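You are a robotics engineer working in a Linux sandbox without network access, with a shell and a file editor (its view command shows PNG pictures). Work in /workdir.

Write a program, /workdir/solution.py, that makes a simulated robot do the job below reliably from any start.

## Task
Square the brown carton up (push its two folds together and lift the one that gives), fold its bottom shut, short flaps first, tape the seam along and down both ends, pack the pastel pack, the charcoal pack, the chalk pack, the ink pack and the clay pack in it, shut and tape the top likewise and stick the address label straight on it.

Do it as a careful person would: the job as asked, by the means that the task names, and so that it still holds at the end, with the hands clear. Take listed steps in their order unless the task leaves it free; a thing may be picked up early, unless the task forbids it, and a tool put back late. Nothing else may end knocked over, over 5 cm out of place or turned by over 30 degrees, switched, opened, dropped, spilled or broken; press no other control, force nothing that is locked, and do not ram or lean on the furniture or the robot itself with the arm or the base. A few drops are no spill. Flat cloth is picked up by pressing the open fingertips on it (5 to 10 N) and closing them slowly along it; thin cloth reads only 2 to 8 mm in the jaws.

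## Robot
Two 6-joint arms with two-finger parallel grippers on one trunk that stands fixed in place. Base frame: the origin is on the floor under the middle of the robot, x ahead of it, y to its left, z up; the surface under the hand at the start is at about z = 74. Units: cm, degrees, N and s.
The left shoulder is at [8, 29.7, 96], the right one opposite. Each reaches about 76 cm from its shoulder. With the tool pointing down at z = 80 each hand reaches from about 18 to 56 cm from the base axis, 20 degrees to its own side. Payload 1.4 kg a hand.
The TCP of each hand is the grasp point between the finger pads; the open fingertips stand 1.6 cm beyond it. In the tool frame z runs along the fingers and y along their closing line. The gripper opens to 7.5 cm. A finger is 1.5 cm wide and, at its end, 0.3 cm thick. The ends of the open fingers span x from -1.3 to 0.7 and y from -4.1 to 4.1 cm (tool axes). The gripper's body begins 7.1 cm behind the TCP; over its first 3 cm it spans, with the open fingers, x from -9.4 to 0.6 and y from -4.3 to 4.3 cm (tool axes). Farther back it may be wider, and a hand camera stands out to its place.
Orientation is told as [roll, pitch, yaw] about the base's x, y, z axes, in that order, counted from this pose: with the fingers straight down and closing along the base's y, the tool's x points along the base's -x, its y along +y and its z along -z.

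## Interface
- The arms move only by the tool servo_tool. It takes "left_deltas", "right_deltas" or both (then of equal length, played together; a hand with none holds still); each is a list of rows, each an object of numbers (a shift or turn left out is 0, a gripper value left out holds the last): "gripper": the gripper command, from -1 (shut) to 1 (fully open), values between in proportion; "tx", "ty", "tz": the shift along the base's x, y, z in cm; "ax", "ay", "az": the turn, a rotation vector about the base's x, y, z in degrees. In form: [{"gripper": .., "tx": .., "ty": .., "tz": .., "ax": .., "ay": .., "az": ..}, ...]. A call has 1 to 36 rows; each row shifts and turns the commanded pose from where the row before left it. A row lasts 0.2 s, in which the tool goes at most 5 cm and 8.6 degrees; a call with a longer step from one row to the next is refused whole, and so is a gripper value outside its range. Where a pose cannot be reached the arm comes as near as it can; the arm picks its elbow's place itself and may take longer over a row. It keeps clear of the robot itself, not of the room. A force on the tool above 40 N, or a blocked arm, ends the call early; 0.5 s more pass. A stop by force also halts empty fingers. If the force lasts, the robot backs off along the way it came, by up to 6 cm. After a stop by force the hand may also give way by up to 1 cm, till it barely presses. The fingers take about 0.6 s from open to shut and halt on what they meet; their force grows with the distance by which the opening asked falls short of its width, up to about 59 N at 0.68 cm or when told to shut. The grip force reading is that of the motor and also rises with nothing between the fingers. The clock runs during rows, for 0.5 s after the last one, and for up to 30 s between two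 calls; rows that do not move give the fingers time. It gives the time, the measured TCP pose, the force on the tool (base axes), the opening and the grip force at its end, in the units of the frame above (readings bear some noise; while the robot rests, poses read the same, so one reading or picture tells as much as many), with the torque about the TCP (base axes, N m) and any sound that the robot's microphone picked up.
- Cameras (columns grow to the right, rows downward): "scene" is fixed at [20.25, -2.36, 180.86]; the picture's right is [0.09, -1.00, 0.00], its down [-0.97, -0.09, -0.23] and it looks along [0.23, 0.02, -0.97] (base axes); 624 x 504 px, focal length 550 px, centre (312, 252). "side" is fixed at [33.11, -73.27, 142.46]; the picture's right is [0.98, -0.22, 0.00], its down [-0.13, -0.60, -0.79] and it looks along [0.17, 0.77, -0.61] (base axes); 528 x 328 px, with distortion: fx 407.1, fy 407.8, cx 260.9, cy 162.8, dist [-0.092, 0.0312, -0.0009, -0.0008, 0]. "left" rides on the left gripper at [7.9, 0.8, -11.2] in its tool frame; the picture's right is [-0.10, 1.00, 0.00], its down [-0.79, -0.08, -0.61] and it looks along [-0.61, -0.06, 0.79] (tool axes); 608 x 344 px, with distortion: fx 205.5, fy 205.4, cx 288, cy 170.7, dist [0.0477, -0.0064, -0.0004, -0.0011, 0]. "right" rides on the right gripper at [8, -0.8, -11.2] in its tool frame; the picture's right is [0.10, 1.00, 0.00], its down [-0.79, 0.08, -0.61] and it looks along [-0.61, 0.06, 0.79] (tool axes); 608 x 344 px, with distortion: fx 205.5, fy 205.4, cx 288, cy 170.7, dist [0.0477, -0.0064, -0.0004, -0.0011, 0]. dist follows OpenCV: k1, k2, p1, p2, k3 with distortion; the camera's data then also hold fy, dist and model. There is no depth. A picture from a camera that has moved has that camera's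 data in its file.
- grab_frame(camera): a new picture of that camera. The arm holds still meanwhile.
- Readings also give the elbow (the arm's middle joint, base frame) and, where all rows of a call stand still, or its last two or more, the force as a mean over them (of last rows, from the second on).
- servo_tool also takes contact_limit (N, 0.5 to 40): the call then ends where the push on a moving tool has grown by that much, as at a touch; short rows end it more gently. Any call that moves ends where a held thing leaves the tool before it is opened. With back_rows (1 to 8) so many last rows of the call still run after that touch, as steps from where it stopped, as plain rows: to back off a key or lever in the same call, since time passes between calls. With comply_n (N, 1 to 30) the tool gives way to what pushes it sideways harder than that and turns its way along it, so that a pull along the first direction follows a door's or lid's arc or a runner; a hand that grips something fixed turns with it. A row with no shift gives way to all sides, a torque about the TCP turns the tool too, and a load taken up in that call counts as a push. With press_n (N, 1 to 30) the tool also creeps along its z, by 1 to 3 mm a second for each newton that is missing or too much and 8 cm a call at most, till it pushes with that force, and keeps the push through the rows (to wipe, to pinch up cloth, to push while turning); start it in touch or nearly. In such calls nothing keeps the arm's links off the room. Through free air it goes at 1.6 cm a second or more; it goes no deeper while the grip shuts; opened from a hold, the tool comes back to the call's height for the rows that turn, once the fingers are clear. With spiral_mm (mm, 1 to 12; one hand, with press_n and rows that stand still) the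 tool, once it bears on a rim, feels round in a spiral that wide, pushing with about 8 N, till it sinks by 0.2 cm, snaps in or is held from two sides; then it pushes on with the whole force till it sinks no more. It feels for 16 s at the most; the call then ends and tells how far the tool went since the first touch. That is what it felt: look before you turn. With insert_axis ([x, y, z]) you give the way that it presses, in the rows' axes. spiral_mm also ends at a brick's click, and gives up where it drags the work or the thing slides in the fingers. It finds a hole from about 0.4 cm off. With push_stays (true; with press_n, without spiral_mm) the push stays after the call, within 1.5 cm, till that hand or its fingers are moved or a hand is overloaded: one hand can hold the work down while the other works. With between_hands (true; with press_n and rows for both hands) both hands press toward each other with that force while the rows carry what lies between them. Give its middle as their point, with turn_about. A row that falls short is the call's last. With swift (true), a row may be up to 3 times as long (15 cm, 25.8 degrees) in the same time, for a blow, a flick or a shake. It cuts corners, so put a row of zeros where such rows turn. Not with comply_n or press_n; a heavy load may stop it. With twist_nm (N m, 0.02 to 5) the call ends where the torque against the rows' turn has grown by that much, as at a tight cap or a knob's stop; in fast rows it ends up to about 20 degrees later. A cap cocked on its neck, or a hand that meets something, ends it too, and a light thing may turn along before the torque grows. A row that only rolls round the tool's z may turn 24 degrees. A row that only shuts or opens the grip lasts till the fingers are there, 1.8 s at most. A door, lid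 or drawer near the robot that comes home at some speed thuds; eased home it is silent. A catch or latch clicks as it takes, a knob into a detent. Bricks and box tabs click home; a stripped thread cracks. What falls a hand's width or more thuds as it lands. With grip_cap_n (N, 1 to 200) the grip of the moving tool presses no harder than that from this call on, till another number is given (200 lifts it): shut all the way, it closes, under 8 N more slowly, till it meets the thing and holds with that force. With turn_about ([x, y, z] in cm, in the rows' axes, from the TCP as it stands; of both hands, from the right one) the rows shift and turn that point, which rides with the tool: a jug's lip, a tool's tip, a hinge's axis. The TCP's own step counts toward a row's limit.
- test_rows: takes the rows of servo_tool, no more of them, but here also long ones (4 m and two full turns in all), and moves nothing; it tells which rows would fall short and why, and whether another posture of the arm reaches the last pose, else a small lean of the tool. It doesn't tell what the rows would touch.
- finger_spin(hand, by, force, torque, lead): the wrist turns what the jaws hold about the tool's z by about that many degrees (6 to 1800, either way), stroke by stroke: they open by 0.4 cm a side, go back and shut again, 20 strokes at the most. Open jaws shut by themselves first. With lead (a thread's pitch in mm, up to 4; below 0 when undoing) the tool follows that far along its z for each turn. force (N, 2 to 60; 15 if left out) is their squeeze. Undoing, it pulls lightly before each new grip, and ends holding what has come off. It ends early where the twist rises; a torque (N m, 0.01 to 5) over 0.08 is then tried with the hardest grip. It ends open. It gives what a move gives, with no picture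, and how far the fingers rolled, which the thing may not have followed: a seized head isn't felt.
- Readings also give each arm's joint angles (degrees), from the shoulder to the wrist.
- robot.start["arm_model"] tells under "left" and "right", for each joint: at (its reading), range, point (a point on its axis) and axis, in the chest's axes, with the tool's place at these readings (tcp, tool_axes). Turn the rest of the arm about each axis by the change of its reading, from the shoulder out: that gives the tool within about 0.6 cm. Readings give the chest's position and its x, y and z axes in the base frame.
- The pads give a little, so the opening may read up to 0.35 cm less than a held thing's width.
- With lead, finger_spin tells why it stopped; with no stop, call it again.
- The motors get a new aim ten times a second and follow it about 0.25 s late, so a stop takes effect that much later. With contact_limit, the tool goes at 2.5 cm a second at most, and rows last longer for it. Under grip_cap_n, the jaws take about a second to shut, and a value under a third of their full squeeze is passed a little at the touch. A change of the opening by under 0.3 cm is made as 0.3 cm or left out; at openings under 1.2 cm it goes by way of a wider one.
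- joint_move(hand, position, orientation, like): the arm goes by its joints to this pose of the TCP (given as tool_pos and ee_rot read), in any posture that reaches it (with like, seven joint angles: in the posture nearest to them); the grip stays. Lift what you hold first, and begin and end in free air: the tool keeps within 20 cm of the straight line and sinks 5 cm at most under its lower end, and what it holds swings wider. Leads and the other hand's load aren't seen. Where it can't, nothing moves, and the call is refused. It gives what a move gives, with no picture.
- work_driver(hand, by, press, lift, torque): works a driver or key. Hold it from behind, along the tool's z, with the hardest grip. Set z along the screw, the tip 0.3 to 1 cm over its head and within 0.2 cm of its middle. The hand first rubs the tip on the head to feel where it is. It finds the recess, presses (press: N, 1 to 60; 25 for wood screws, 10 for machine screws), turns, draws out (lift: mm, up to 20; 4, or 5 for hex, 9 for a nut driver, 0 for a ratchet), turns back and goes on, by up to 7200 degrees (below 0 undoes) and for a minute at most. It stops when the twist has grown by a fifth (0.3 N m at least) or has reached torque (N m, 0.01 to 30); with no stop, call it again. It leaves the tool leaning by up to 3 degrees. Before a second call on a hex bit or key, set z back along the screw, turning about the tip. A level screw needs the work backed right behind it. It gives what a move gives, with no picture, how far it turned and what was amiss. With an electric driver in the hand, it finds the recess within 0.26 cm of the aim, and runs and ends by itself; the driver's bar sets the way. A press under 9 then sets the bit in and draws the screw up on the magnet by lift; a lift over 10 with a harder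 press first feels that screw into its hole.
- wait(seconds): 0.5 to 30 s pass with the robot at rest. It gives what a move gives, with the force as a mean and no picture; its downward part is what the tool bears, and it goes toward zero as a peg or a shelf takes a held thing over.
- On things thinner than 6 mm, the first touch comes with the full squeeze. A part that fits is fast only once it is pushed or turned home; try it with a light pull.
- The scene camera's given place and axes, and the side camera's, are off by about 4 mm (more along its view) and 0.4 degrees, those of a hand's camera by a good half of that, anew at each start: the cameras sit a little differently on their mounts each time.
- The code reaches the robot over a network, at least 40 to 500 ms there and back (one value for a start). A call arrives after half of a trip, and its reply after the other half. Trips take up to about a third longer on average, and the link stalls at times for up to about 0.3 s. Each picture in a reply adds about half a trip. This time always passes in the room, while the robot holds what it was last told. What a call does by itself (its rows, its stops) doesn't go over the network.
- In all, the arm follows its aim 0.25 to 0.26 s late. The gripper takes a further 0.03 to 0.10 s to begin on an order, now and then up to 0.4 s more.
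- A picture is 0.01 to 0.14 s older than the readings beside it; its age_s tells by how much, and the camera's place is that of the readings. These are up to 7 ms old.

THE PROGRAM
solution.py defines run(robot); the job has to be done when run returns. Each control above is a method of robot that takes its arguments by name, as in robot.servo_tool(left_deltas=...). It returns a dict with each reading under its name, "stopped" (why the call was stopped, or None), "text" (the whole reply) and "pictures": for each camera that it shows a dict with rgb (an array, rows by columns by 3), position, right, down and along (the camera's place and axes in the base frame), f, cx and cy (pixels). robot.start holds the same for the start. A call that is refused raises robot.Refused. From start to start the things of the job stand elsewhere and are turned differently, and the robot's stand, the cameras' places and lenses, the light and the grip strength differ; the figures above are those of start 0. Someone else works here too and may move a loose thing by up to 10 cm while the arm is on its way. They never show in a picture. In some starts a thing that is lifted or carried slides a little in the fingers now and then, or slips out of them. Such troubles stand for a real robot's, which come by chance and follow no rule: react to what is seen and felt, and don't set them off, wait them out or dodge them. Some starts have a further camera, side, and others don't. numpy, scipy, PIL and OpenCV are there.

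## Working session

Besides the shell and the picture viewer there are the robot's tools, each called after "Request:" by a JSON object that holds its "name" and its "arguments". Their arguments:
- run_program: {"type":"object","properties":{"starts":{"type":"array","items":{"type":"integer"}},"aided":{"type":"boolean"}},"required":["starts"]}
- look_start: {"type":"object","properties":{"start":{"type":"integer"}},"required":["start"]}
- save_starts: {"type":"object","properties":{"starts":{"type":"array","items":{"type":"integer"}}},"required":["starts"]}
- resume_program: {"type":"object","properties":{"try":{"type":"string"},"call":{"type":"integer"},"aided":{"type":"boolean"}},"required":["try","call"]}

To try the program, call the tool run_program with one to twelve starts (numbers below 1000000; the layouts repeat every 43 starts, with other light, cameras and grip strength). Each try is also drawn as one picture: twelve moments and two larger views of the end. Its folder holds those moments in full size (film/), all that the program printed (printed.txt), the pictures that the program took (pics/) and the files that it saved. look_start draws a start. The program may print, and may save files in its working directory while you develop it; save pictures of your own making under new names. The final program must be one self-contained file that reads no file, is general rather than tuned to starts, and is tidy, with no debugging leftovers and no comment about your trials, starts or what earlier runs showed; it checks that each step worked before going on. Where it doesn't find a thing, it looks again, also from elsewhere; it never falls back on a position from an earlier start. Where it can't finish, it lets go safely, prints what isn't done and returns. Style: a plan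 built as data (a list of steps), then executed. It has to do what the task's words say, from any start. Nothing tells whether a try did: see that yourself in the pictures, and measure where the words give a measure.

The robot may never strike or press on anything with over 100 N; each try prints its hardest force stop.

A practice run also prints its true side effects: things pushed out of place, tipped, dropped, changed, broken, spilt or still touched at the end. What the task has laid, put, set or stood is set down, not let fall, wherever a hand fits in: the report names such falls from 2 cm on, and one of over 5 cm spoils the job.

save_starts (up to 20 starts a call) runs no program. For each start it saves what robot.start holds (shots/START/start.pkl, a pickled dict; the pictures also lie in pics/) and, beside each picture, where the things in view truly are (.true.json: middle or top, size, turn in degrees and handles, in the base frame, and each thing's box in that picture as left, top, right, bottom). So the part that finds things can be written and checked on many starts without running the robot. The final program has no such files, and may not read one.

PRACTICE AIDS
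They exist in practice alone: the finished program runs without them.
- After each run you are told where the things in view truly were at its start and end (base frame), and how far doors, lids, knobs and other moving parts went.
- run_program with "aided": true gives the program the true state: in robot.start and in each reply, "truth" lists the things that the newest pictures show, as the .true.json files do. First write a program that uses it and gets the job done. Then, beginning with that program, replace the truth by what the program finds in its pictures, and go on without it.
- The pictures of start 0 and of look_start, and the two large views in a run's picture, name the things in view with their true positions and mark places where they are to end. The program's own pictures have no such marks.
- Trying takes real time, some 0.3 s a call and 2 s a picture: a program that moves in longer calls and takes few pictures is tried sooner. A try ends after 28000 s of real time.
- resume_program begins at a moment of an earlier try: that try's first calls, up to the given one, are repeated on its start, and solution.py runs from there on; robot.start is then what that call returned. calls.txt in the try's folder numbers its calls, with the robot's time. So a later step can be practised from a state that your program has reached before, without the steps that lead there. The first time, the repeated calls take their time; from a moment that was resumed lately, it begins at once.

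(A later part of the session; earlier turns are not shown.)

```bash
cd /workdir; cat parts/p4* parts/p9*
```

```text
# ---------------------------------------------------------------- looking round

TIP = vec(0, 0, 1.6)
PARKED = {"left": (vec(11, 11, 99), turn(Z, -80) @ DOWN), "right": (vec(11, -47, 99), turn(Z, -80) @ DOWN)}
ASIDE = (vec(30, 28, 97), turn(Z, -40) @ DOWN)
# Joint angles, the same for both arms: high ones to search from, and unlike ones that show how far the joints are off.
LOOKOUTS = np.array([(0, 0, 82, 86, 90, 0), (25, 12, 72, 84, 90, -5), (15, -18, 100, 84, 90, 35)])
POSTURES = np.array([(-7, 41, 75, 75, 38, 0), (8, 17, 103, 34, 62, 67), (43, 24, 84, 55, 72, 89), (55, 25, 92, 68, 117, 41),
                     (20, 7, 117, 46, 91, 37), (34, -4, 134, 25, 113, -20), (29, 12, 112, 65, 95, -75), (21, 31, 77, 61, 91, -35)])
LASTING_ERRORS, PASSING_ERRORS = vec(1.5, 1.5, 1.5, 4, 2.5, 3, 2, 1.2, 0.8), vec(0.25, 0.25, 0.25, 0.6, 0.6, 0.5, 0.1, 0.1, 0.1)


def leaning(towards, lean, roll=0):
    """Tool axes with the fingers leant from straight down towards a heading; unrolled, the camera is underneath."""
    return turn(Z, towards) @ turn(Y, -lean) @ DOWN @ turn(Z, roll)


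def margin(hand, *poses):
    return inverse(hand, *stacked(poses))[1].min()


def footprint(place, size, z=TABLE + 1):
    """Points that cover a thing's outline at a height."""
    return on(place, [(x * size[0], y * size[1], 0) for x in np.linspace(-0.5, 0.5, 5) for y in (-0.5, 0, 0.5)], z)


class Job(Rig):
    """The robot with what it knows of the things."""

    def __init__(self, robot):
        super().__init__(robot)
        self.front, self.work, self.pack_taken_at, self.loosened, self.places = None, None, None, False, {}
        self.crease, self.flaps, self.anchors, self.grasp, self.skew = BOTTOM_UP, dict.fromkeys(FLAPS, 0), set(), None, 0
        self.failures, self.off_across = 0, 0
        self.solids["wall"] = block((50, 47, 110), (90, 5, 60))
        self.solids["things"] = block((60, 0, TABLE), (45, 70, 8))

    def picture(self, camera):
        return self.call("grab_frame", camera=camera)["pictures"][camera]

    def view(self, camera="scene"):
        picture = self.picture(camera)
        return View(picture, self, compose(self.pose(camera), undo(self.read_pose(camera))) if camera in SIDE else UNMOVED)

    def views(self, name):
        """Looks at a thing: first as the arms are, then with them out of the way, then from elsewhere."""
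        yield self.view()
        self.park(*[hand for hand in SIDE if not self.held[hand]])
        yield self.view()
        if "side" in self.robot.start["pictures"]:
            yield self.view("side")
        hand = "right" if name in ("gun", "label") else "left"
        for q in LOOKOUTS:
            if not self.held[hand] and self.clearance(hand, q) > 2:
                self.travel(hand, forward(hand, q)[:2], hold=2)
                yield self.view(hand)

    def park(self, *hands):
        for hand in hands:
            if norm(self.aim[hand][0] - PARKED[hand][0]) > 3:
                self.travel(hand, PARKED[hand])

    def room(self, hand, poses, width=0, ignore=()):
        """The least joint margin and the least gap of an arm at these poses."""
        q, margins = inverse(hand, *stacked(poses))
        return margins.min(), self.clearance(hand, q, width, ignore, other=False).min() if margins.min() > 0 else 0

    def gap(self, points, *ignore):
        return min(block_distance(solid, points).min() for name, solid in self.solids.items() if not name.startswith(("table", *ignore)))

    def note(self, name, place):
        """Keeps a thing's place, and its bulk as something to keep clear of."""
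        self.places[name] = place
        if name in PACKS:
            self.solids[name] = standing(place, PACKS[name][1])
        elif name == "flat":
            self.solids["carton"] = standing(place, (37.5, 25, 1.2))
        elif name == "tube":
            self.solids["carton"] = standing(place, (23.5, 25, 15.8))
        elif name == "carton":
            self.solids["carton"] = standing(place, (22.8, 15.8, self.crease + LID - TABLE + max(FLAP * cos(min(self.flaps.values())), 1.2)))
        elif name == "label":
            self.solids["feeder"] = standing((*on(place, (2.6, 0, 0))[:2], place[2]), (12, 12, LABEL_Z - TABLE))
        elif name == "gun":
            self.solids["gun handle"] = standing((*on(place, (1, 0, 0))[:2], place[2]), (14, 2.4, 4.5))
            for yaw in (0, 60, 120):
                self.solids[f"gun roll {yaw}"] = standing((*on(place, ROLL)[:2], yaw), (9.8, 5.6, 5.6))
            self.solids["gun nose"] = standing((*on(place, (21, -2, 0))[:2], place[2]), (7.5, 5.5, 5.8))

    def forget(self, name):
        self.solids = {key: solid for key, solid in self.solids.items() if not key.startswith(name)}

    def on_table(self, spot):
        return self.front < spot[0] < self.front + 55 and -25 < spot[1] < 55 and all(
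            block_distance(self.solids[name], at_height(spot, TABLE + 2)) > -1 for name in ("wall", "board", "carton") if name in self.solids)

    def seek(self, view, name):
        """Looks for a thing in one picture, and notes it. Tells whether it was seen."""
        if name in PACKS:
            view.blank(*[(centre, rotation, half + 0.8) for key, (centre, rotation, half) in self.solids.items() if key.startswith(("feeder", "gun"))])
            place = find_pack(view, name, self.on_table)
        elif name == "tube":
            place = find_brown(view, tube_shape, self.places[name], 0.5)
            place = place if place is not None and abs(place[3] - 90) < 25 else None
        elif name == "carton":
            place = find_brown(view, lambda values: carton_shape(values, self.crease, self.flaps), self.places[name])
        elif name == "label":
            place = find_label(view)
        else:
            place = {"flat": find_flat, "gun": find_gun}[name](view, self.places.get(name))
        dbg(self, "seek", name, place)
        if place is not None:
            self.note(name, place)
        return place is not None

    def find(self, name):
        if not any(self.seek(view, name) for view in self.views(name)):
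            raise Failed(f"the {name} is nowhere to be seen")
        return self.places[name]

    def seek_near(self, name):
        """Looks at a pack with the left hand's camera, else from elsewhere. Tells how far it is from where it was."""
        known, here = self.places[name], self.aim["left"]
        place = find_pack(self.view("left"), name, lambda spot: around(known, 18)(spot) and self.on_table(spot))
        dbg(self, "seek near", name, place)
        if place is None:
            self.park("left")
            place = self.find(name)
            self.travel("left", here, hold=1)
        self.note(name, place)
        return norm((place - known)[:2])

    def moved(self, name, by=1.5):
        """Looks again as the arms are, and tells whether a thing is no longer where it was."""
        known = self.places[name]
        return self.seek(self.view(), name) and max(norm(self.places[name][:2] - known[:2]), abs(self.places[name][2] - known[2]) / 5) > by


class Sighting:
    """A hand camera's picture, which tells how far the outlines of things on the mat lie from where they should."""

    def __init__(self, hand, pose, view):
        self.hand, self.view, self.q = hand, view, inverse(hand, *pose)[0]
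        self.mount = compose(undo(pose), (view.origin, view.axes))
        mat, hidden = (view.colours == COLOURS.index("mat")).astype(np.uint8), view.colours == HIDDEN
        mat = cv2.morphologyEx(cv2.morphologyEx(mat, cv2.MORPH_OPEN, np.ones((3, 3))), cv2.MORPH_CLOSE, np.ones((3, 3)))
        hidden[[0, -1]] = hidden[:, [0, -1]] = True
        mat = mat[tuple(distance_transform_edt(hidden, return_indices=True)[1])] > 0
        self.inside = cv2.GaussianBlur(np.where(mat, distance_transform_edt(mat) - 0.5, 0.5 - distance_transform_edt(~mat)), (0, 0), 1)
        self.free = distance_transform_edt(~hidden)

    def sample(self, image, points, errors):
        """A picture's values at points, for an arm with these errors."""
        self.view.origin, self.view.axes = compose(truly(self.hand, self.q, errors), self.mount)
        return map_coordinates(image, self.view.project(points).T[::-1], order=1, mode="nearest")

    def misses(self, solids, errors):
        """How far inside the mat the solids' outlines lie, in pixels, and how that grows with each error."""
        parts = [corners(solid) for solid in solids]
        points = np.vstack([np.linspace(part[i], part[i ^ bit], int(norm(part[i] - part[i ^ bit]) / 1.2) + 2)[1:-1]
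                            for part in parts for i in range(8) for bit in (1, 2, 4) if i & bit])
        points = points[(self.sample(self.free, points, errors) > 3) & (self.view.depth(points) > 3)]
        points = points[self.sample(cv2.distanceTransform(self.view.outline(parts), cv2.DIST_L2, 3), points, errors) < 1.1]
        slopes = [self.sample(self.inside, points, errors + step) - self.sample(self.inside, points, errors - step) for step in np.eye(9) / 10]
        return self.sample(self.inside, points, errors), 5 * np.array(slopes).T


def fit_errors(sightings, flat, packs):
    """How far an arm's joints and place are off, and the share of the outlines that then fits.

    Each posture has errors of its own besides, from play and sag.
    """
    spread = np.r_[LASTING_ERRORS, np.tile(PASSING_ERRORS, len(sightings))]
    values, pick = np.zeros(len(spread)), np.eye(len(spread)).reshape(-1, 9, len(spread))
    for scale in np.geomspace(40, 1, 24):
        normal, pull, fitting = np.diag(spread ** -2), -values / spread ** 2, []
        for each, mix in zip(sightings, pick[0] + pick[1:]):
            misses, slopes = each.misses(flat + packs * int(scale < 6), mix @ values)
            weighted = (slopes @ mix).T / (1 + (misses / scale) ** 2) ** 2 / (2 * min(scale, 10)) ** 2
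            normal, pull = normal + weighted @ slopes @ mix, pull - weighted @ misses
            fitting += list(abs(misses) < 2)
        values += np.linalg.solve(normal, pull)
    return values[:9], sum(fitting) / max(len(fitting), 200)


def calibrate(job, hand):
    """Looks at the things in several postures, and so learns where a hand truly is."""
    sightings = []
    for q in POSTURES:
        job.travel(hand, forward(hand, q)[:2], width=0, hold=2)
        picture = job.picture(hand)
        sightings.append(Sighting(hand, job.read_pose(hand), View(picture, job)))
    job.park(hand)
    errors, fitting = fit_errors(sightings, flat_panels(job.places["flat"]), [job.solids[name] for name in PACKS])
    dbg(job, "errors", errors, 100 * fitting)
    if job.moved("flat", 0.8) or fitting < 0.35:
        raise Failed(f"the {hand} hand's pictures do not agree with the scene camera's")
    job.errors[hand] = errors
    job.aim[hand] = job.corrected(hand, job.asked[hand])


def choose_work_place(job):
    """The spot where the carton can turn freely, in good reach and with room for the gun's nose at its right end."""
    def cost(spot):
        outline = np.vstack([footprint((*spot, yaw), (22.8, 15.8)) for yaw in (90, 120, TAPING_YAW)])
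        nose = on((*spot, TAPING_YAW), [(s, 0, 5) for s in (-14, -17)], TABLE)
        return (norm((spot - (40.5, 0)) * (1, 0.7)) + 4 * max(0, job.front + 9.5 - spot[0])
                + 4 * max(0, 2 - job.gap(outline, "carton", "body", "gun", *PACKS)) + 4 * max(0, 3 - job.gap(nose, "carton", "gun", *PACKS)))

    return min((vec(x, y) for x in np.arange(39, 44, 0.5) for y in np.arange(-2, 2.6, 0.5)), key=cost)


def survey(job):
    """Finds the room and all the things."""
    job.park(*SIDE)
    view = job.view()
    job.front, solids = find_room(view)
    job.solids.update(solids)
    for name in [name for name in ("flat", "label", "gun", *PACKS) if not job.seek(view, name)]:
        job.find(name)
    job.forget("things")
    job.work = choose_work_place(job)
    dbg(job, "work", job.work, job.front)


# ---------------------------------------------------------------- the label

LABEL_YAW, LABEL_ASIDE = 80, 2.8


def label_pose(edge, yaw, depth, pitch, skew):
    """The pose that holds a label so deep from the middle of its near edge, with the hand skewed in the label's plane."""
    ahead = turn(Z, yaw) @ X
    rotation = frame(cos(pitch) * ahead - sin(pitch) * Z, -Z) @ turn(Z, 90) @ turn(Y, skew)
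    return placing(0.8 * Z, edge + (depth - 0.8) * ahead, rotation)


def feeder_pose(place, depth, skew):
    return label_pose(on(place, (-LABEL[0] / 2, 0, 0), LABEL_Z), place[2], depth, 28, skew)


def choose_skew(job):
    """The hand's skew that leaves the arm the most room, at the feeder and over the carton."""
    def mark(skew):
        joints, gap = job.room("right", [feeder_pose(job.places["label"], depth, skew) for depth in (-2, 1.7)], 4.5, ("feeder",))
        over_lid = label_pose(on(job.places["carton"], (-LABEL[0] / 2, 0, 2), UPRIGHT), LABEL_YAW, 1.7, 30, skew)
        return min(joints, margin("right", over_lid), 12) + 3 * min(gap, 2) - 0.1 * abs(skew)

    return max(range(-35, 36, 5), key=mark)


def take_label(job):
    """Draws the label off its feeder by the end that stands over."""
    steer(job, LABEL_YAW, 1.8)
    job.find("label")
    for _ in range(3):
        place, job.skew = job.places["label"], choose_skew(job)
        before, at = (feeder_pose(place, depth, job.skew) for depth in (-2, 1.7))
        job.travel("right", before, width=4.5, hold=1)
        if not job.moved("label"):
            break
    job.settle("right", before[0])
    job.shift("right", at[0] - before[0], speed=1, hold=1)
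    job.settle("right", at[0])
    job.grip("right", 0, grip_cap_n=200)
    job.hold("right", "label", np.array([(x, 0, z, 1.5) for x in (-2.5, 2.5) for z in (3, 7, 10)]))
    job.line("right", shifted(at, 9 * (Z - axes(place)[0])), speed=1, hold=1)
    dbg(job, "label taken", job.skew, job.width("right"), "label")


def over_label(place, s, up, b=0):
    return placing(TIP, on(place, (s, b, up), UPRIGHT + LID), leaning(-60, 40))


def dab(job, place, s, b=0):
    """Presses a spot of the label with the left hand's fingertips."""
    pose = over_label(place, s, 0, b)
    job.line("left", over_label(place, s, 1.8, b), speed=1.5)
    job.line("left", pose, pushing("left", pose, TIP, -8 * Z), speed=1, hold=3)


def lay_label(job):
    """Lays the label along the lid, pins its free end and draws the right hand's fingers from under the other."""
    def held(s, up):
        return label_pose(on(place, (s, 0, up + 0.3), UPRIGHT + LID), place[2], 1.7, 30, job.skew)

    job.find("carton")
    for _ in range(3):
        carton = job.places["carton"]
        place = vec(*on(carton, (0, LABEL_ASIDE, 0))[:2], carton[2])
        job.travel("right", held(-3.5, 10), hold=1)
        if not job.moved("carton"):
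            break
    job.settle("right", held(-3.5, 10)[0])
    job.line("right", held(-3.5, 6.5), held(-5.2, 3.5), held(-5.7, 1.2), speed=1, hold=1)
    job.settle("right", held(-5.7, 1.2)[0], 0.3, 1)
    job.hold("right", None)
    view = job.view()
    seen = find_label(view, UPRIGHT + LID + 0.6, place)
    dbg(job, "label down", seen, place, "label")
    if seen is None and find_label(view, LABEL_Z, job.places["label"]) is not None:
        raise Failed("the label stayed on its feeder", back=1)
    if seen is not None and 4 < abs(wrap(seen[2] - place[2], 180)) < 25:
        place[2] -= wrap(seen[2] - place[2], 180)
        job.line("right", held(-5.7, 1.2), speed=1, spin=2, hold=1)
    job.travel("left", over_label(place, 4, 4), width=0, hold=1)
    dab(job, place, 4)
    job.line("right", held(-5.7, 1.8), width=1.6, hold=3)
    job.line("right", held(-8.5, 2.2), speed=0.6)
    job.line("right", held(-12.5, 3), held(-16, 6), speed=1.5)
    job.line("left", over_label(place, 4, 0), over_label(place, 4, 6))


def find_laid_label(job):
    job.park(*SIDE)
    carton = job.find("carton")
    for view in job.views("carton"):
        place = find_label(view, UPRIGHT + LID, carton)
        dbg(job, "label seen", place, carton, "label")
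        if place is not None:
            return vec(place[0], place[1], carton[2] + wrap(place[2] - carton[2], 180))
    raise Failed("the label is not to be seen on the lid")


def press_label(job):
    """Presses the label down all over, from its pinned end on, and looks whether it lies straight."""
    place = find_laid_label(job)
    job.travel("left", over_label(place, 2.5, 4), width=0, hold=1)
    for s, b in ((2.2, 0), (0, 0), (-2.2, 0), (-4.5, 0), (-4.5, 2.4), (0, 2.4), (4.5, 2.4), (4.5, -2.4), (0, -2.4), (-4.5, -2.4)):
        dab(job, place, s, b)
        job.line("left", over_label(place, s, 1.8, b))
    job.shift("left", 6 * Z)
    if abs(find_laid_label(job)[2] - job.places["carton"][2]) > 8:
        raise Failed("the label is askew")


# ---------------------------------------------------------------- the plan

PLAN = [
    ("look round", survey),
    *[(f"learn where the {hand} hand is", calibrate, hand) for hand in SIDE],
    ("clear the work place", clear_work_place),
    ("lay the gun ready", turn_gun),
    ("make room at the carton's left fold", clear_left_fold),
    ("square the carton up", square),
    ("stand it bottom up", stand_up),
    *[(f"fold the bottom's {name} short flap", fold_short, name) for name in ("right", "left")],
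    *[(f"fold the bottom's {name} long flap", fold_long, name) for name in ("far", "near")],
    ("tape the bottom", tape),
    ("check the bottom's tape", check_tape, 90),
    ("turn it over", turn_over),
    *[(f"pack the {name} pack", pack, name) for name in PACKS],
    *[(f"fold the top's {name} short flap", fold_short, name) for name in ("right", "left")],
    *[(f"fold the top's {name} long flap", fold_long, name) for name in ("far", "near")],
    ("tape the top", tape),
    ("check the top's tape", check_tape, LABEL_YAW),
    ("take the label", take_label),
    ("lay the label on", lay_label),
    ("press the label down", press_label),
    ("put the gun back", return_gun),
]


def let_go(job):
    """Eases every push, puts down what the hands carry, and draws them back."""
    job.follow({hand: [job.pose(hand)] for hand in SIDE}, speed=1.5, may_stop=True)
    job.anchors.clear()
    job.adrift.update(SIDE)
    for hand in SIDE:
        if job.width(hand) < 1 and job.held[hand] != "label":
            job.hold(hand, None)
        if job.width(hand) > 0.1 and not job.held[hand]:
            job.grip(hand, min(job.width(hand) + 2, OPEN))
        if norm(job.aim[hand][0] - PARKED[hand][0]) > 3:
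            job.line(hand, backed(job.aim[hand], 3), shifted(backed(job.aim[hand], 4), 5 * Z), speed=2, may_stop=True)
    if job.held["right"] == "gun":
        put_gun(job, job.places["gun rest"])
    if job.held["left"]:
        put_pack_back(job)
    job.park(*SIDE)


def attempt(job, words, step, *arguments):
    """Runs a step. Where it goes wrong, it tells the trouble."""
    try:
        step(job, *arguments)
    except Exception as trouble:
        dbg(job, "trouble")
        print(f"Could not {words}: {trouble}")
        return trouble
    return None


def execute(job, number=0):
    """Goes through the plan, with three tries for each step. Tells what is not done."""
    tries, undone = [0] * len(PLAN), []
    while number < len(PLAN):
        dbg(job, "step", number)
        job.failures = tries[number]
        trouble = attempt(job, *PLAN[number])
        if trouble is None:
            dbg(job, "done", number)
            number += 1
            continue
        for _ in range(2):
            if attempt(job, "let go", let_go) is None:
                break
        tries[number] += 1
        if tries[number] < 3:
            number -= getattr(trouble, "back", 0)
        else:
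            last = number + 1 if PLAN[number][1] in (check_tape, return_gun) else len(PLAN) - ("gun home" in job.places)
            undone += [words for words, *_ in PLAN[number:last]]
            number = last
    return undone


def run(robot):
    undone = execute(Job(robot))
    print("Not done: " + "; ".join(undone) if undone else "The carton is packed, taped and labelled.")
```

```bash
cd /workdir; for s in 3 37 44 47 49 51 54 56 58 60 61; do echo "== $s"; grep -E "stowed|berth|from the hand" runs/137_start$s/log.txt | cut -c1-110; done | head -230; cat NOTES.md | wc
```

```text
== 3
[420 t800] carton from the hand [[-0.3 -0.5], [ 3.3 -0.4]] 
[428 t813] stowed pastel 4.7 1.0 [-1.3 -1.7  4.9] | s -0.3 b 3.4 z [75.0, 78.6] yaw 0 tilt 10
[436 t824] berth pastel [0.2 2.2] | s 0.0 b 2.1 z [75.1, 77.6] yaw 0 tilt 0
[455 t863] carton from the hand [[-0.3 -0.4], [ 3.7 -0.1]] 
[463 t877] stowed charcoal -4.5 1.1 [-0.7  1.2  2.5] | s -0.3 b -3.3 z [74.9, 78.9] yaw 1 tilt 10
[471 t888] berth charcoal None | s -0.5 b -3.3 z [74.9, 77.1] yaw 3 tilt 0
[498 t936] stowed chalk -3.9 0.5 [1.1 1.4 3.3] | s -0.1 b -3.3 z [77.5, 80.7] yaw -90 tilt 4
[506 t946] berth chalk None | s -0.2 b -3.3 z [76.9, 80.0] yaw -90 tilt 2
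[534 t1001] carton from the hand [[ 3.8 -1.1], [-0.1  0.4]] 
[542 t1014] stowed ink 4 2.4 [-5.3  1.5 14.3] | s 0.1 b 0.4 z [79.8, 84.1] yaw 0 tilt 4
[550 t1027] stowed ink 3 2.1 [-7.   2.4 14. ] | s 0.7 b -2.1 z [79.7, 83.9] yaw -1 tilt 3
[558 t1040] stowed ink 2 1.9 [-2.8 -2.2 14.5] | s 0.1 b -2.0 z [79.7, 84.0] yaw 1 tilt 4
[566 t1053] stowed ink 5 2.1 [-5.6  1.9 10.2] | s 0.7 b 2.2 z [79.9, 84.3] yaw 1 tilt 5
[592 t1114] carton from the hand [[ 2.9 -1.3], [0.5 0.8]] 
[600 t1127] stowed ink 4 2.6 [-3.5 -3.4 17.1] | s -0.7 b 2.6 z [79.9, 84.2] yaw -1 tilt 4
[608 t1141] stowed ink 3 2.4 [-6.8  2.8 13.6] | s 0.2 b 0.6 z [79.8, 84.1] yaw -1 tilt 4
[616 t1154] stowed ink 2 2.3 [-5.7  3.2 13. ] | s 0.4 b -0.4 z [79.8, 84.1] yaw -1 tilt 5
[624 t1167] stowed ink 5 2.2 [-1.9 -0.5  8.8] | s 0.1 b 4.6 z [79.9, 84.7] yaw 0 tilt 12
[649 t1227] carton from the hand [[ 2.8 -1. ], [3.6 2.3]] 
[657 t1241] stowed ink 4 2.1 [-0.9  0.2  9. ] | s -0.1 b 5.0 z [79.8, 84.8] yaw 0 tilt 14
[665 t1254] stowed ink 3 1.8 [-2.7 -0.1  9.1] | s 0.3 b 0.6 z [79.8, 84.3] yaw -2 tilt 7
[673 t1267] stowed ink 2 1.6 [-3.1  0.2  7.9] | s 0.5 b -1.0 z [79.6, 84.1] yaw -3 tilt 7
[681 t1278] berth ink None | s 0.9 b -3.8 z [76.9, 81.1] yaw 51 tilt 90
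[720 t1355] stowed clay -4 1.0 [ 0.2  1.2 10.7] | s -0.0 b -3.9 z [80.9, 83.7] yaw -90 tilt 3
[728 t1365] berth clay [-1.3 -2.4] | s -0.1 b -4.0 z [81.1, 83.5] yaw -90 tilt 0
== 37
[455 t715] carton from the hand [[ 0.1 -0.1], [ 1.7 -0.2]] 
[463 t726] stowed pastel 4.7 1.0 [-2.6 -0.1  6.3] | s -0.1 b 3.4 z [75.4, 78.8] yaw -1 tilt 10
[471 t736] berth pastel [0.5 2.3] | s 0.5 b 2.3 z [75.5, 77.9] yaw 0 tilt 0
[503 t793] carton from the hand [[0.3 0.1], [ 1.7 -1.1]] 
[511 t804] stowed charcoal -4.5 0.6 [-0.1  0.6  2.2] | s -0.2 b -3.6 z [75.4, 78.2] yaw 0 tilt 7
[519 t814] berth charcoal [ 0.1 -3.6] | s -0.4 b -3.8 z [75.4, 77.6] yaw 0 tilt 0
[543 t850] stowed chalk -3.9 0.6 [-1.9  1.4  4.6] | s -0.0 b -3.2 z [77.5, 81.2] yaw -90 tilt 6
[551 t859] berth chalk [ 0.2 -3.5] | s -0.0 b -3.3 z [77.3, 80.4] yaw -90 tilt 2
[570 t888] carton from the hand [[ 0.6 -0.4], [ 1.2 -0.4]] 
[578 t900] stowed ink 4 2.3 [-6.6  1.5 10.6] | s -0.4 b 3.9 z [79.9, 84.3] yaw -1 tilt 6
[586 t911] stowed ink 3 1.9 [-1.8 -4.4 14.3] | s -0.8 b 1.8 z [79.9, 84.0] yaw -2 tilt 2
[594 t921] stowed ink 2 1.6 [-0.8 -3.6 11.2] | s -0.7 b 1.0 z [79.8, 84.2] yaw -2 tilt 4
[602 t932] berth ink [-0.2  1.9] | s -0.6 b 1.4 z [79.9, 83.9] yaw -1 tilt 0
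[626 t966] stowed clay -4 -0.2 [ 2.1 -0.2  9.4] | s -0.1 b -3.9 z [78.3, 84.0] yaw -90 tilt 31
[634 t975] berth clay [-0.1 -3.9] | s -0.1 b -3.8 z [78.6, 83.6] yaw -90 tilt 24
== 44
[439 t648] carton from the hand [[-0.6 -0.5], [ 0.5 -2.2]] 
[447 t658] stowed pastel 4.7 0.4 [-0.9 -0.7  3.6] | s 0.5 b 3.3 z [74.8, 78.2] yaw -1 tilt 10
[455 t667] berth pastel [0.8 2.6] | s 0.6 b 2.7 z [74.9, 77.3] yaw 0 tilt 0
[469 t689] carton from the hand [[-0.7 -0.5], [ 0. -2.]] 
[477 t699] stowed charcoal -4.5 1.1 [-1.1  0.3  2. ] | s -1.0 b -2.8 z [75.4, 78.5] yaw 1 tilt 6
[485 t709] berth charcoal [-0.8 -2.8] | s -1.0 b -2.8 z [74.7, 77.0] yaw 1 tilt 0
[509 t741] stowed chalk -3.9 1.0 [1.1 0.8 6.5] | s -0.1 b -3.0 z [76.4, 82.6] yaw 88 tilt 26
[517 t751] berth chalk [-0.2 -3.5] | s -0.2 b -3.3 z [76.9, 79.7] yaw -90 tilt 0
[534 t774] carton from the hand [[-0.3 -0.6], [ 1.6 -0.5]] 
[542 t784] stowed ink 4 0.5 [ 0.4 -0.2  1.9] | s 0.1 b 3.4 z [78.1, 82.9] yaw 0 tilt 10
[550 t793] berth ink [0.  3.7] | s 0.0 b 3.6 z [77.1, 81.1] yaw 1 tilt 0
[574 t826] stowed clay -4 1.3 [2.6 0.6 9.4] | s -0.2 b -3.9 z [80.7, 84.4] yaw -90 tilt 10
[582 t834] berth clay [-0.  -2.7] | s -0.2 b -3.0 z [78.7, 83.3] yaw 88 tilt 18
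== 47
[418 t667] carton from the hand [[-0.5  0.6], [1.1 0.7]] 
[426 t679] stowed pastel 4.7 0.6 [-1.7 -0.4  4.5] | s -0.2 b 3.5 z [74.8, 78.2] yaw 1 tilt 11
[434 t689] berth pastel None | s -0.1 b 2.7 z [74.8, 77.2] yaw 2 tilt 0
[454 t728] carton from the hand [[-1.2  0.6], [1.6 0.8]] 
[462 t740] stowed charcoal -4.5 0.2 [-0.9  0.   1.9] | s 1.0 b -3.9 z [74.7, 77.6] yaw -1 tilt 11
[470 t750] berth charcoal [ 1.  -3.8] | s 1.0 b -3.7 z [74.7, 76.9] yaw 0 tilt 0
[494 t786] stowed chalk -3.9 0.4 [ 1.  -0.8  4.2] | s 0.2 b -3.3 z [76.9, 80.8] yaw 88 tilt 10
[502 t795] berth chalk [-0.  -3.6] | s 0.1 b -3.3 z [76.9, 80.0] yaw 88 tilt 2
[517 t817] carton from the hand [[3.7 0.4], [1.3 1.8]] 
[525 t828] stowed ink 4 2.1 [-3.   0.5  7.9] | s -0.1 b 4.6 z [79.9, 84.6] yaw 0 tilt 10
[533 t839] stowed ink 3 1.8 [-2.  -2.2  9.3] | s 0.0 b 1.9 z [79.9, 84.4] yaw -1 tilt 7
[541 t850] stowed ink 2 1.5 [ 0.6 -3.5 10.7] | s -0.4 b 0.3 z [79.8, 84.3] yaw -2 tilt 7
[549 t861] berth ink [0.1 0.8] | s -0.4 b 0.3 z [79.8, 84.0] yaw -2 tilt 2
[573 t895] stowed clay -4 -0.1 [ 1.6 -0.6 12. ] | s 0.3 b -4.1 z [77.8, 84.4] yaw 89 tilt 44
[581 t907] berth clay None | s 0.3 b -4.2 z [77.7, 84.4] yaw -90 tilt 46
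== 49
[436 t770] carton from the hand [[-0.5  0.4], [3.7 0.2]] 
[444 t783] stowed pastel 4.7 0.9 [-1.6 -1.2  5.3] | s 0.2 b 3.3 z [75.1, 78.3] yaw -2 tilt 7
[452 t793] berth pastel [0.5 2.6] | s 0.3 b 2.7 z [75.3, 77.7] yaw 1 tilt 0
[467 t818] carton from the hand [[-0.5  0.2], [ 1.1 -0.6]] 
[475 t831] stowed charcoal -4.5 0.8 [ 0.2 -1.5  4.4] | s -0.7 b -3.5 z [75.0, 79.3] yaw 1 tilt 12
[483 t842] berth charcoal [-0.6 -3.6] | s -0.8 b -3.4 z [75.1, 77.3] yaw 4 tilt 0
[507 t880] stowed chalk -3.9 0.3 [ 0.8 -0.7  3.2] | s 0.0 b -3.2 z [77.7, 80.6] yaw -89 tilt 0
[515 t890] berth chalk [ 0.  -3.4] | s 0.0 b -3.3 z [77.0, 80.2] yaw -90 tilt 2
[532 t923] carton from the hand [[ 1.5 -0.2], [-0.4 -0.6]] 
[540 t936] stowed ink 4 2.6 [-7.3  1.8 13.9] | s -0.1 b 1.6 z [79.9, 84.0] yaw -1 tilt 2
[548 t948] stowed ink 3 2.1 [-5.9  0.1 11.5] | s 0.1 b -0.5 z [79.8, 84.0] yaw -1 tilt 3
[556 t960] stowed ink 2 1.7 [-1.3 -3.6 10.8] | s 0.0 b -1.3 z [79.8, 84.1] yaw -1 tilt 4
[564 t971] berth ink [ 0.4 -0.5] | s -0.4 b -0.4 z [79.8, 84.0] yaw 4 tilt 2
[585 t1008] stowed clay -4 2.2 [ 0.4  0.3 17.1] | s -0.4 b -3.9 z [82.6, 86.6] yaw -89 tilt 13
[593 t1020] stowed clay -5 1.7 [ 3.4  1.3 11. ] | s 0.4 b -3.8 z [81.9, 86.8] yaw -90 tilt 22
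[601 t1030] berth clay None | s 0.1 b -4.3 z [79.7, 86.6] yaw -90 tilt 49
== 51
[458 t710] carton from the hand [[-1.  -0.3], [-2.3 -4.6]] 
[466 t722] stowed pastel 4.7 0.8 [-1.4 -0.6  3.8] | s 0.4 b 3.4 z [74.7, 78.4] yaw 0 tilt 10
[474 t732] berth pastel [0.2 2.1] | s 0.7 b 3.1 z [74.8, 77.2] yaw 0 tilt 1
[491 t761] carton from the hand [[-0.9 -0.2], [-1.7 -4.5]] 
[499 t773] stowed charcoal -4.5 1.2 [ 0.7 -1.1  4.1] | s -0.9 b -2.8 z [74.7, 79.1] yaw 1 tilt 12
[507 t783] berth charcoal [-1.4 -2.7] | s -2.1 b -2.7 z [74.7, 76.9] yaw 5 tilt 0
[532 t818] stowed chalk -3.9 0.8 [ 1.3 -0.2  5.5] | s -0.1 b -3.5 z [77.6, 80.4] yaw -90 tilt 0
[540 t827] berth chalk [-0.3 -3.1] | s -0.1 b -3.4 z [76.8, 79.9] yaw -90 tilt 2
[557 t854] carton from the hand [[ 2.2 -0.1], [-1.  -3.3]] 
[564 t864] stowed ink 4 2.0 [-2.3  0.   8.2] | s -0.2 b 5.0 z [80.0, 84.9] yaw 0 tilt 12
[572 t875] stowed ink 3 1.4 [-3.3 -0.5  7.6] | s 0.1 b 0.3 z [79.8, 84.2] yaw -1 tilt 5
[580 t884] berth ink [-0.6 -1. ] | s 0.3 b -0.1 z [79.8, 84.0] yaw 4 tilt 2
[603 t919] stowed clay -4 2.0 [-1.8  1.8 16.6] | s -0.0 b -3.8 z [81.5, 86.7] yaw -88 tilt 25
[611 t929] stowed clay -5 1.9 [ 3.3 -0.1 14.3] | s -0.2 b -3.9 z [81.3, 86.7] yaw -89 tilt 28
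[619 t939] stowed clay -6 1.8 [ 2.2 -1.2 12.8] | s -0.1 b -3.8 z [81.1, 86.7] yaw -90 tilt 29
[627 t949] stowed clay -3 3.6 [-1.7  2.6 24.4] | s -0.4 b 0.5 z [83.5, 88.7] yaw -90 tilt 25
[661 t1010] stowed clay -4 0.3 [-1.9  1.5  5.9] | s -0.4 b -3.9 z [78.2, 85.1] yaw -88 tilt 48
[669 t1019] berth clay [ 0.3 -3.8] | s -0.1 b -6.3 z [74.3, 81.3] yaw -90 tilt 90
== 54
[442 t697] carton from the hand [[-0.9 -0.1], [-1.8 -3.5]] 
[450 t708] stowed pastel 4.7 0.4 [-1.8 -0.1  2.3] | s 0.2 b 3.5 z [74.8, 78.3] yaw 0 tilt 11
[458 t717] berth pastel [0.4 2.9] | s 0.3 b 2.8 z [74.7, 77.2] yaw 2 tilt 0
[486 t762] carton from the hand [[-0.8  0. ], [-1.6 -2.7]] 
[494 t773] stowed charcoal -4.5 0.8 [-2.5  0.8  3.8] | s 0.5 b -3.7 z [74.7, 78.5] yaw 1 tilt 10
[502 t783] berth charcoal None | s 0.5 b -3.6 z [74.7, 76.9] yaw -2 tilt 0
[527 t821] stowed chalk -3.9 -0.1 [1.  1.4 1.8] | s -0.2 b -3.2 z [77.3, 80.2] yaw -89 tilt 0
[535 t829] berth chalk [-0.2  0.6] | s -0.2 b -3.3 z [76.9, 80.0] yaw -89 tilt 2
[554 t858] carton from the hand [[-1. -0.], [-1.4 -2.6]] 
[562 t869] stowed ink 4 2.3 [-6.2  1.  11.9] | s -0.1 b 3.8 z [79.9, 84.1] yaw 1 tilt 3
[570 t880] stowed ink 3 1.8 [-4.  -5.  15.5] | s -0.8 b 1.6 z [79.9, 83.9] yaw 1 tilt 0
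[578 t890] stowed ink 2 1.6 [-1.4 -4.6 11.7] | s -0.6 b 1.0 z [79.8, 84.1] yaw 1 tilt 4
[586 t899] berth ink [-0.6  2.5] | s -0.5 b 1.4 z [79.9, 84.0] yaw 1 tilt 2
[608 t929] stowed clay -4 1.0 [0.2 1.  8.5] | s -0.2 b -3.9 z [78.9, 84.8] yaw -90 tilt 34
[616 t937] berth clay [-0.1 -0.9] | s -0.2 b -3.6 z [79.6, 82.3] yaw -90 tilt 2
== 56
[448 t639] carton from the hand [[-0.9  0.2], [-0.7 -3.5]] 
[456 t649] stowed pastel 4.7 0.3 [-0.8  1.   2.1] | s -0.4 b 3.4 z [74.8, 78.2] yaw -2 tilt 11
[464 t657] berth pastel [-0.1  2.6] | s -0.1 b 2.7 z [74.8, 77.2] yaw 1 tilt 0
[494 t700] carton from the hand [[-0.4  0.3], [-0.2 -2.2]] 
[502 t710] stowed charcoal -4.5 0.7 [-0.8  0.3  2. ] | s -1.2 b -3.0 z [75.5, 78.4] yaw -1 tilt 7
[510 t717] berth charcoal [-0.8 -3. ] | s -1.2 b -3.0 z [74.7, 76.9] yaw -2 tilt 0
[534 t746] stowed chalk -3.9 0.1 [ 1.2 -0.4  2.9] | s -0.1 b -3.3 z [77.9, 80.8] yaw -89 tilt 1
[542 t753] berth chalk [ 0.2 -3.2] | s -0.1 b -3.4 z [76.8, 80.0] yaw -89 tilt 2
[557 t771] carton from the hand [[2.3 0.2], [-0.  -2.5]] 
[565 t780] stowed ink 4 0.5 [-1.9  0.2  2. ] | s -0.3 b 4.0 z [78.7, 83.3] yaw 0 tilt 8
[573 t789] berth ink [-0.3  4. ] | s -0.4 b 3.9 z [77.1, 81.1] yaw 0 tilt 0
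[606 t831] stowed clay -4 1.8 [ 2.3  0.8 15. ] | s 0.1 b -4.0 z [79.8, 85.9] yaw -90 tilt 36
[614 t840] stowed clay -5 1.9 [ 1.9  0.6 13.6] | s 0.4 b -3.9 z [79.8, 86.1] yaw 88 tilt 38
[622 t849] stowed clay -6 1.9 [ 4.   0.8 14.7] | s 0.3 b -4.0 z [79.8, 86.2] yaw 89 tilt 40
[630 t858] stowed clay -3 2.8 [-0.8  3.9 21.5] | s 0.5 b 0.6 z [81.2, 87.0] yaw -90 tilt 33
[661 t906] stowed clay -4 1.2 [ 0.5  0.3 10. ] | s -0.1 b -3.8 z [79.9, 83.9] yaw -89 tilt 14
[669 t914] berth clay [ 0. -4.] | s -0.2 b -4.0 z [79.6, 82.3] yaw -90 tilt 2
== 58
[412 t678] carton from the hand [[-0.3 -0.2], [ 2.3 -1.6]] 
[420 t690] stowed pastel 4.7 1.0 [-1.   0.1  4.9] | s 0.2 b 3.3 z [75.1, 78.5] yaw 0 tilt 9
[428 t701] berth pastel [0.6 2.5] | s 0.3 b 2.7 z [75.2, 77.6] yaw 1 tilt 0
[459 t765] carton from the hand [[-0.7 -0.5], [-1.  -3.4]] 
[467 t777] stowed charcoal -4.5 1.2 [-1.6  1.7  1.8] | s -0.9 b -2.7 z [75.8, 78.7] yaw 0 tilt 6
[475 t788] berth charcoal None | s -0.9 b -2.7 z [75.0, 77.3] yaw -1 tilt 0
[509 t842] stowed chalk -3.9 1.2 [0.2 0.3 6.8] | s 0.1 b -3.1 z [76.5, 82.2] yaw -89 tilt 22
[517 t853] berth chalk [-0.2  0.2] | s -0.0 b -3.4 z [76.9, 79.8] yaw -90 tilt 0
[533 t883] carton from the hand [[-1.2 -0.4], [ 1.8 -2.7]] 
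[540 t893] stowed ink 4 0.3 [ 0.3 -2.7  2.2] | s 0.4 b 3.7 z [77.1, 81.6] yaw 1 tilt 6
[548 t903] berth ink [0.3 3.7] | s 0.4 b 3.9 z [77.1, 81.1] yaw 0 tilt 0
[584 t960] stowed clay -4 0.1 [-0.7  1.3  3.3] | s -0.2 b -4.0 z [79.7, 82.1] yaw -89 tilt 0
[592 t971] berth clay None | s -0.2 b -4.0 z [79.7, 82.1] yaw -89 tilt 0
== 60
[566 t877] carton from the hand [[-1.   0.6], [-3.8 -3.3]] 
[574 t888] stowed pastel 4.7 0.5 [-1.7 -0.3  3.5] | s 0.1 b 3.5 z [74.8, 78.3] yaw -1 tilt 11
[582 t897] berth pastel [0.2 2.7] | s 0.3 b 2.7 z [74.7, 77.2] yaw 0 tilt 0
[598 t922] carton from the hand [[-0.7  0.8], [-1.9 -2.9]] 
[606 t934] stowed charcoal -4.5 0.6 [-0.6  0.6  3.1] | s 0.2 b -3.4 z [74.7, 78.7] yaw 1 tilt 10
[614 t943] berth charcoal [-0.1 -3.3] | s 0.0 b -3.5 z [74.7, 76.9] yaw 3 tilt 0
[660 t1012] stowed chalk -3.9 0.2 [0.3 0.9 1.3] | s 0.5 b -3.1 z [76.9, 80.3] yaw 89 tilt 5
[668 t1021] berth chalk [ 0.7 -3.1] | s 0.5 b -3.1 z [76.9, 80.0] yaw -90 tilt 2
[685 t1051] carton from the hand [[-1.3  0.8], [-1.1 -4.4]] 
[693 t1063] stowed ink 4 2.2 [-6.9  1.5 15.7] | s 0.3 b 1.7 z [79.9, 83.9] yaw 0 tilt 1
[701 t1074] stowed ink 3 1.9 [-4.5  0.4 10.9] | s 0.2 b -0.0 z [79.8, 84.0] yaw 0 tilt 2
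[709 t1085] stowed ink 2 1.7 [-1.8 -2.6 13.3] | s 0.0 b -0.4 z [79.8, 84.1] yaw 0 tilt 4
[717 t1093] berth ink [0.4 0.5] | s 0.0 b -0.2 z [79.8, 84.0] yaw 0 tilt 2
[738 t1126] stowed clay -4 0.5 [-1.   1.3 11.8] | s 0.2 b -4.0 z [79.6, 85.9] yaw -89 tilt 40
[746 t1134] berth clay None | s 0.0 b -4.0 z [79.7, 85.9] yaw -89 tilt 38
== 61
[468 t689] carton from the hand [[-0.4 -0.5], [0.5 1. ]] 
[476 t699] stowed pastel 4.7 1.4 [-2.7  0.2  6.8] | s 0.0 b 3.5 z [74.9, 78.3] yaw 0 tilt 10
[484 t708] berth pastel [0.5 2.6] | s 0.3 b 2.6 z [75.0, 77.4] yaw 2 tilt 0
[501 t738] carton from the hand [[-0.8 -0.3], [ 0.1 -2. ]] 
[509 t748] stowed charcoal -4.5 0.8 [-1.2 -1.   3.9] | s 0.0 b -3.8 z [74.8, 78.5] yaw 1 tilt 9
[517 t756] berth charcoal None | s 0.1 b -3.6 z [74.8, 77.0] yaw 2 tilt 0
[564 t832] stowed chalk -3.9 0.8 [-0.3  1.4  5.5] | s 0.1 b -3.3 z [77.1, 80.2] yaw -90 tilt 2
[572 t840] berth chalk None | s 0.1 b -3.4 z [76.9, 80.0] yaw -90 tilt 2
[592 t865] carton from the hand [[-0.5 -0.5], [-0.1 -0.3]] 
[600 t875] stowed ink 4 2.5 [-6.7  2.5 15.1] | s 0.0 b 1.2 z [79.9, 84.0] yaw 0 tilt 2
[608 t885] stowed ink 3 2.2 [-3.5 -1.9 14.6] | s -0.1 b -0.6 z [79.8, 84.0] yaw 0 tilt 2
[616 t894] stowed ink 2 2.0 [-3.5 -2.6 14.3] | s -0.1 b -1.2 z [79.8, 84.1] yaw 0 tilt 4
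[624 t904] stowed ink 5 2.1 [-3.9 -0.2 10.4] | s 0.2 b 3.8 z [79.9, 84.6] yaw 0 tilt 10
[651 t947] carton from the hand [[-0.6 -0.4], [ 0.4 -1.4]] 
[659 t957] stowed ink 4 2.5 [-8.4  1.7 14.5] | s -0.2 b 1.5 z [79.9, 84.2] yaw -1 tilt 4
[667 t967] stowed ink 3 2.3 [-2.9 -1.  13.1] | s -0.7 b -0.5 z [79.7, 84.1] yaw 0 tilt 6
[675 t976] stowed ink 2 2.0 [-1.4 -3.2 13.2] | s -0.9 b -2.1 z [79.6, 84.0] yaw 0 tilt 6
[683 t986] stowed ink 5 2.2 [-3.7 -1.5 10.5] | s -1.1 b 0.0 z [79.7, 84.2] yaw 0 tilt 6
[725 t1058] carton from the hand [[ 0.7 -0.7], [-0.1 -0.7]] 
[733 t1067] stowed ink 4 1.9 [-5.   1.   8.1] | s 0.4 b 4.0 z [79.9, 84.4] yaw 0 tilt 7
[741 t1077] stowed ink 3 1.6 [-2.1 -4.6 13.1] | s -0.5 b 1.4 z [79.9, 84.2] yaw -1 tilt 4
[751 t1089] berth ink [0.4 2.6] | s 0.3 b 1.6 z [79.9, 83.9] yaw 4 tilt 0
[776 t1121] stowed clay -4 0.1 [ 1.8 -0.5  3.9] | s -0.0 b -3.9 z [78.9, 84.0] yaw -90 tilt 25
[784 t1129] berth clay [-0.6 -0.7] | s -0.0 b -3.9 z [78.9, 84.0] yaw -90 tilt 25
     64    2005   11756
```

```bash
cd /workdir; diff parts_136/p8_packs.py parts/p8_packs.py | head -220
```

```text
8c8
< BERTHS = {"pastel": (5, 74.8, 0), "charcoal": (-4.6, 74.8, 0), "chalk": (-4, 77, 90), "ink": (5, 77.2, 0), "clay": (-4, 79.8, 90)}
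---
> BERTHS = {"pastel": (4.7, 74.8, 0), "charcoal": (-4.5, 74.8, 0), "chalk": (-3.9, 77, 90), "ink": (4, 77.2, 0), "clay": (-4, 79.8, 90)}
18a19,30
> def grasp_pose(name, place, grasp):
>     """The pose that takes a pack; a grasp is (yaw from the pack's, pitch, roll)."""
>     return pack_pose(at_height(place, TABLE + PACKS[name][1][2]), place[2] + grasp[0], *grasp[1:])
> 
> 
> def grasp_room(job, name, place, grasp):
>     """How much more room a grasp leaves the left arm than it needs."""
>     poses, width = [backed(grasp_pose(name, place, grasp), by) for by in (0, 5)], pack_opening(name)
>     joints, gap = job.room("left", poses, width, (name, "table"))
>     return min(joints / 4 - 1, gap - 0.4, body_gap("left", told("left", *stacked(poses), job.errors["left"]), hand_balls(width)).min() - 2.3)
> 
> 
20,28c32,35
<     """The most upright (yaw, pitch, roll) with which the left hand can take a pack, if there is one."""
<     top = at_height(place, TABLE + PACKS[name][1][2])
<     grasps = [(place[2] + flip, pitch, roll) for pitch in (0, 5, -5, 10, -10, 15, -15) for roll in (0, 5, -5, 10, -10) for flip in (0, 180)]
<     for grasp in sorted(grasps, key=lambda g: abs(g[1]) + 2 * abs(g[2])):
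<         pose = pack_pose(top, *grasp)
<         joints, gap = job.room("left", [pose, backed(pose, 5)], pack_opening(name), (name, "table"))
<         if joints > 4 and gap > 0.4:
<             return grasp
<     return None
---
>     """The most upright grasp with which the left hand can take a pack, if there is one. After a failure it asks for more room."""
>     grasps = [(flip, pitch, roll) for pitch in (0, 5, -5, 10, -10, 15, -15) for roll in (0, 5, -5, 10, -10) for flip in (0, 180)]
>     grasps.sort(key=lambda grasp: abs(grasp[1]) + 2 * abs(grasp[2]))
>     return next((grasp for grasp in grasps if grasp_room(job, name, place, grasp) > 0.3 * job.failures), None)
116,118c123,124
< def seize(job, name):
<     """Takes a pack from the table, having looked at it from close by."""
<     size, pose = PACKS[name][1], None
---
> def reach_for(job, name):
>     """Brings the open left hand over a pack, drawing that near first if need be. Tells the pose that takes it."""
120,127c126,134
<         grasp = pack_grasp(job, name, job.places[name])
<         if grasp is None:
<             pose = None
<             if not drag(job, name, near=True, first=tried < 3):
<                 raise Failed(f"the {name} pack cannot be drawn near")
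<             continue
<         looked, pose = pose, pack_pose(at_height(job.places[name], TABLE + size[2]), *grasp)
<         if looked and norm(looked[0] - pose[0]) < 1.5 and norm(turn_between(looked[1], pose[1])) < 20:
---
>         known = job.places[name]
>         grasp = pack_grasp(job, name, known)
>         if grasp is not None:
>             job.travel("left", backed(grasp_pose(name, known, grasp), 4.5), width=pack_opening(name), hold=2)
>             moved, place = job.seek_near(name), job.places[name]
>             if moved < 1.5 and abs(wrap(place[2] - known[2])) < 15 and grasp_room(job, name, place, grasp) > -0.5:
>                 dbg(job, "grasp", grasp)
>                 return grasp_pose(name, place, grasp)
>         elif not drag(job, name, near=True, first=tried < 3):
129,132c136,141
<         job.travel("left", backed(pose, 4.5), width=pack_opening(name), hold=2)
<         job.seek_near(name)
<     else:
<         raise Failed(f"the {name} pack cannot be reached")
---
>     raise Failed(f"the {name} pack cannot be reached")
> 
> 
> def seize(job, name):
>     """Takes a pack from the table. Tells how far its middle lies from the pads, along it."""
>     size, pose = PACKS[name][1], reach_for(job, name)
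144c153
<     dbg(job, "seized", name, grasp, job.width("left"), offset, "pack")
---
>     dbg(job, "seized", name, job.width("left"), offset, "pack")
169,172c178,191
< def stow(job, name, offset):
<     """Lowers the pack in the hand to its berth. The hand's body goes in first, then its camera."""
<     size, (aside, floor, twist) = PACKS[name][1], BERTHS[name]
<     top, roll = floor + size[2], 0 if twist else 10 * np.sign(aside)
---
> def berth_pose(job, name, s, b, z, roll=0):
>     """The pose that holds a pack's top so far along and across the carton, at a height."""
>     place = job.places["carton"]
>     along, across = axes(place)
>     return reachable(pack_pose(at_height(place, z) + s * along + (b + job.off_across) * across, place[2] + BERTHS[name][2] - 180, 0, roll))
> 
> 
> def sight_carton(job):
>     """Learns how far across from its known place the left hand's camera, between the long flaps, sees the carton."""
>     place = job.places["carton"]
>     seen = find_brown(job.view("left"), lambda values: carton_shape(values, UPRIGHT, job.flaps), place, 0.3)
>     dbg(job, "carton from the hand", None if seen is None else (at_height(seen - place, 0) @ np.array(axes(place)).T, seen[2:] - place[2:]))
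>     if seen is not None and abs(seen[2] - place[2]) < 10:
>         job.off_across = np.clip(at_height(seen - place, 0) @ axes(place)[1], -2.5, 2.5)
174,177d192
<     def pose(s, b, z, rolled=0):
<         place = job.places["carton"]
<         along, across = axes(place)
<         return reachable(pack_pose(at_height(place, z) + s * along + b * across, place[2] + twist - 180, 0, rolled))
179,185c194,200
<     entry, s = ((0, 0.3 * aside), 0) if twist else ((1.5, 0.2 * aside), np.clip(0.25 - offset, -0.8, 0.6))
<     for _ in range(3):
<         job.travel("left", pose(*entry, 94.5 + size[2]), hold=1)
<         if not job.moved("carton"):
<             break
<     job.line("left", pose(*entry, 91), pose(*entry, 86.5), speed=2, hold=1)
<     job.settle("left", pose(*entry, 86.5)[0], 0.3, 1)
---
> def lower_pack(job, name, entry, s, b):
>     """Lowers a pack to its berth, the hand's body first and then its camera, and lets go of it if it got there."""
>     size, (aside, floor, twist) = PACKS[name][1], BERTHS[name]
>     top, roll, pose = floor + size[2], 0 if twist else 10 * np.sign(aside), partial(berth_pose, job, name)
>     start = pose(*entry, 88.5 if twist else 86.5)
>     job.line("left", start, speed=2, hold=1)
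>     job.settle("left", start[0], 0.3, 1)
187,188c202,203
<     way = [pose(0, aside, 85.2)] if twist else [pose(*entry, 84.2), pose(-0.8, entry[1], 83.6), pose(s, aside, max(82, top + 1.3), roll)]
<     way.append(pose(s, aside, top + 1.2, roll))
---
>     way = [pose(s, b, 88.5)] if twist else [pose(*entry, 84.2), pose(-0.8, entry[1], 83.6), pose(s, b, max(82, top + 1.3), roll)]
>     way.append(pose(s, b, top + 1.2, roll))
192,194c207,208
<     high = job.pose("left")[0][2] - way[-1][0][2] + 1.2
<     dbg(job, "stowed", name, high, job.force("left"), "pack")
<     if high < 1.8:
---
>     dbg(job, "stowed", name, b, job.pose("left")[0][2] - way[-1][0][2] + 1.2, job.force("left"), "pack")
>     if job.pose("left")[0][2] < way[-1][0][2] + 0.5:
198,199c212,231
<     job.line("left", out, way[0] if twist else pose(-0.3, entry[1], max(84, top + 3.5)), pose(*entry, 87), pose(*entry, 97), speed=2)
<     if high >= 1.8:
---
>     job.line("left", out, way[0] if twist else pose(-0.3, entry[1], max(84, top + 3.5)), shifted(start, Z / 2), speed=2)
> 
> 
> def stow(job, name, offset):
>     """Puts the pack in the hand into the carton. Where the hand is held up, it tries a little to the side."""
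>     size, (aside, _, twist) = PACKS[name][1], BERTHS[name]
>     entry, s = ((0, 0.3 * aside), 0) if twist else ((1.5, 0.2 * aside), np.clip(0.25 - offset, -0.8, 0.6))
>     over = partial(berth_pose, job, name, *entry)
>     for _ in range(3):
>         job.travel("left", over(94.5 + size[2]), hold=2)
>         if not job.moved("carton"):
>             break
>     if not twist:
>         sight_carton(job)
>     job.line("left", over(94.5 + size[2]), over(91), speed=2)
>     for nudge in (0, -1, -2, 1):
>         if job.held["left"]:
>             lower_pack(job, name, entry, s, aside + nudge)
>     job.line("left", over(97), speed=2)
>     if job.held["left"]:
```

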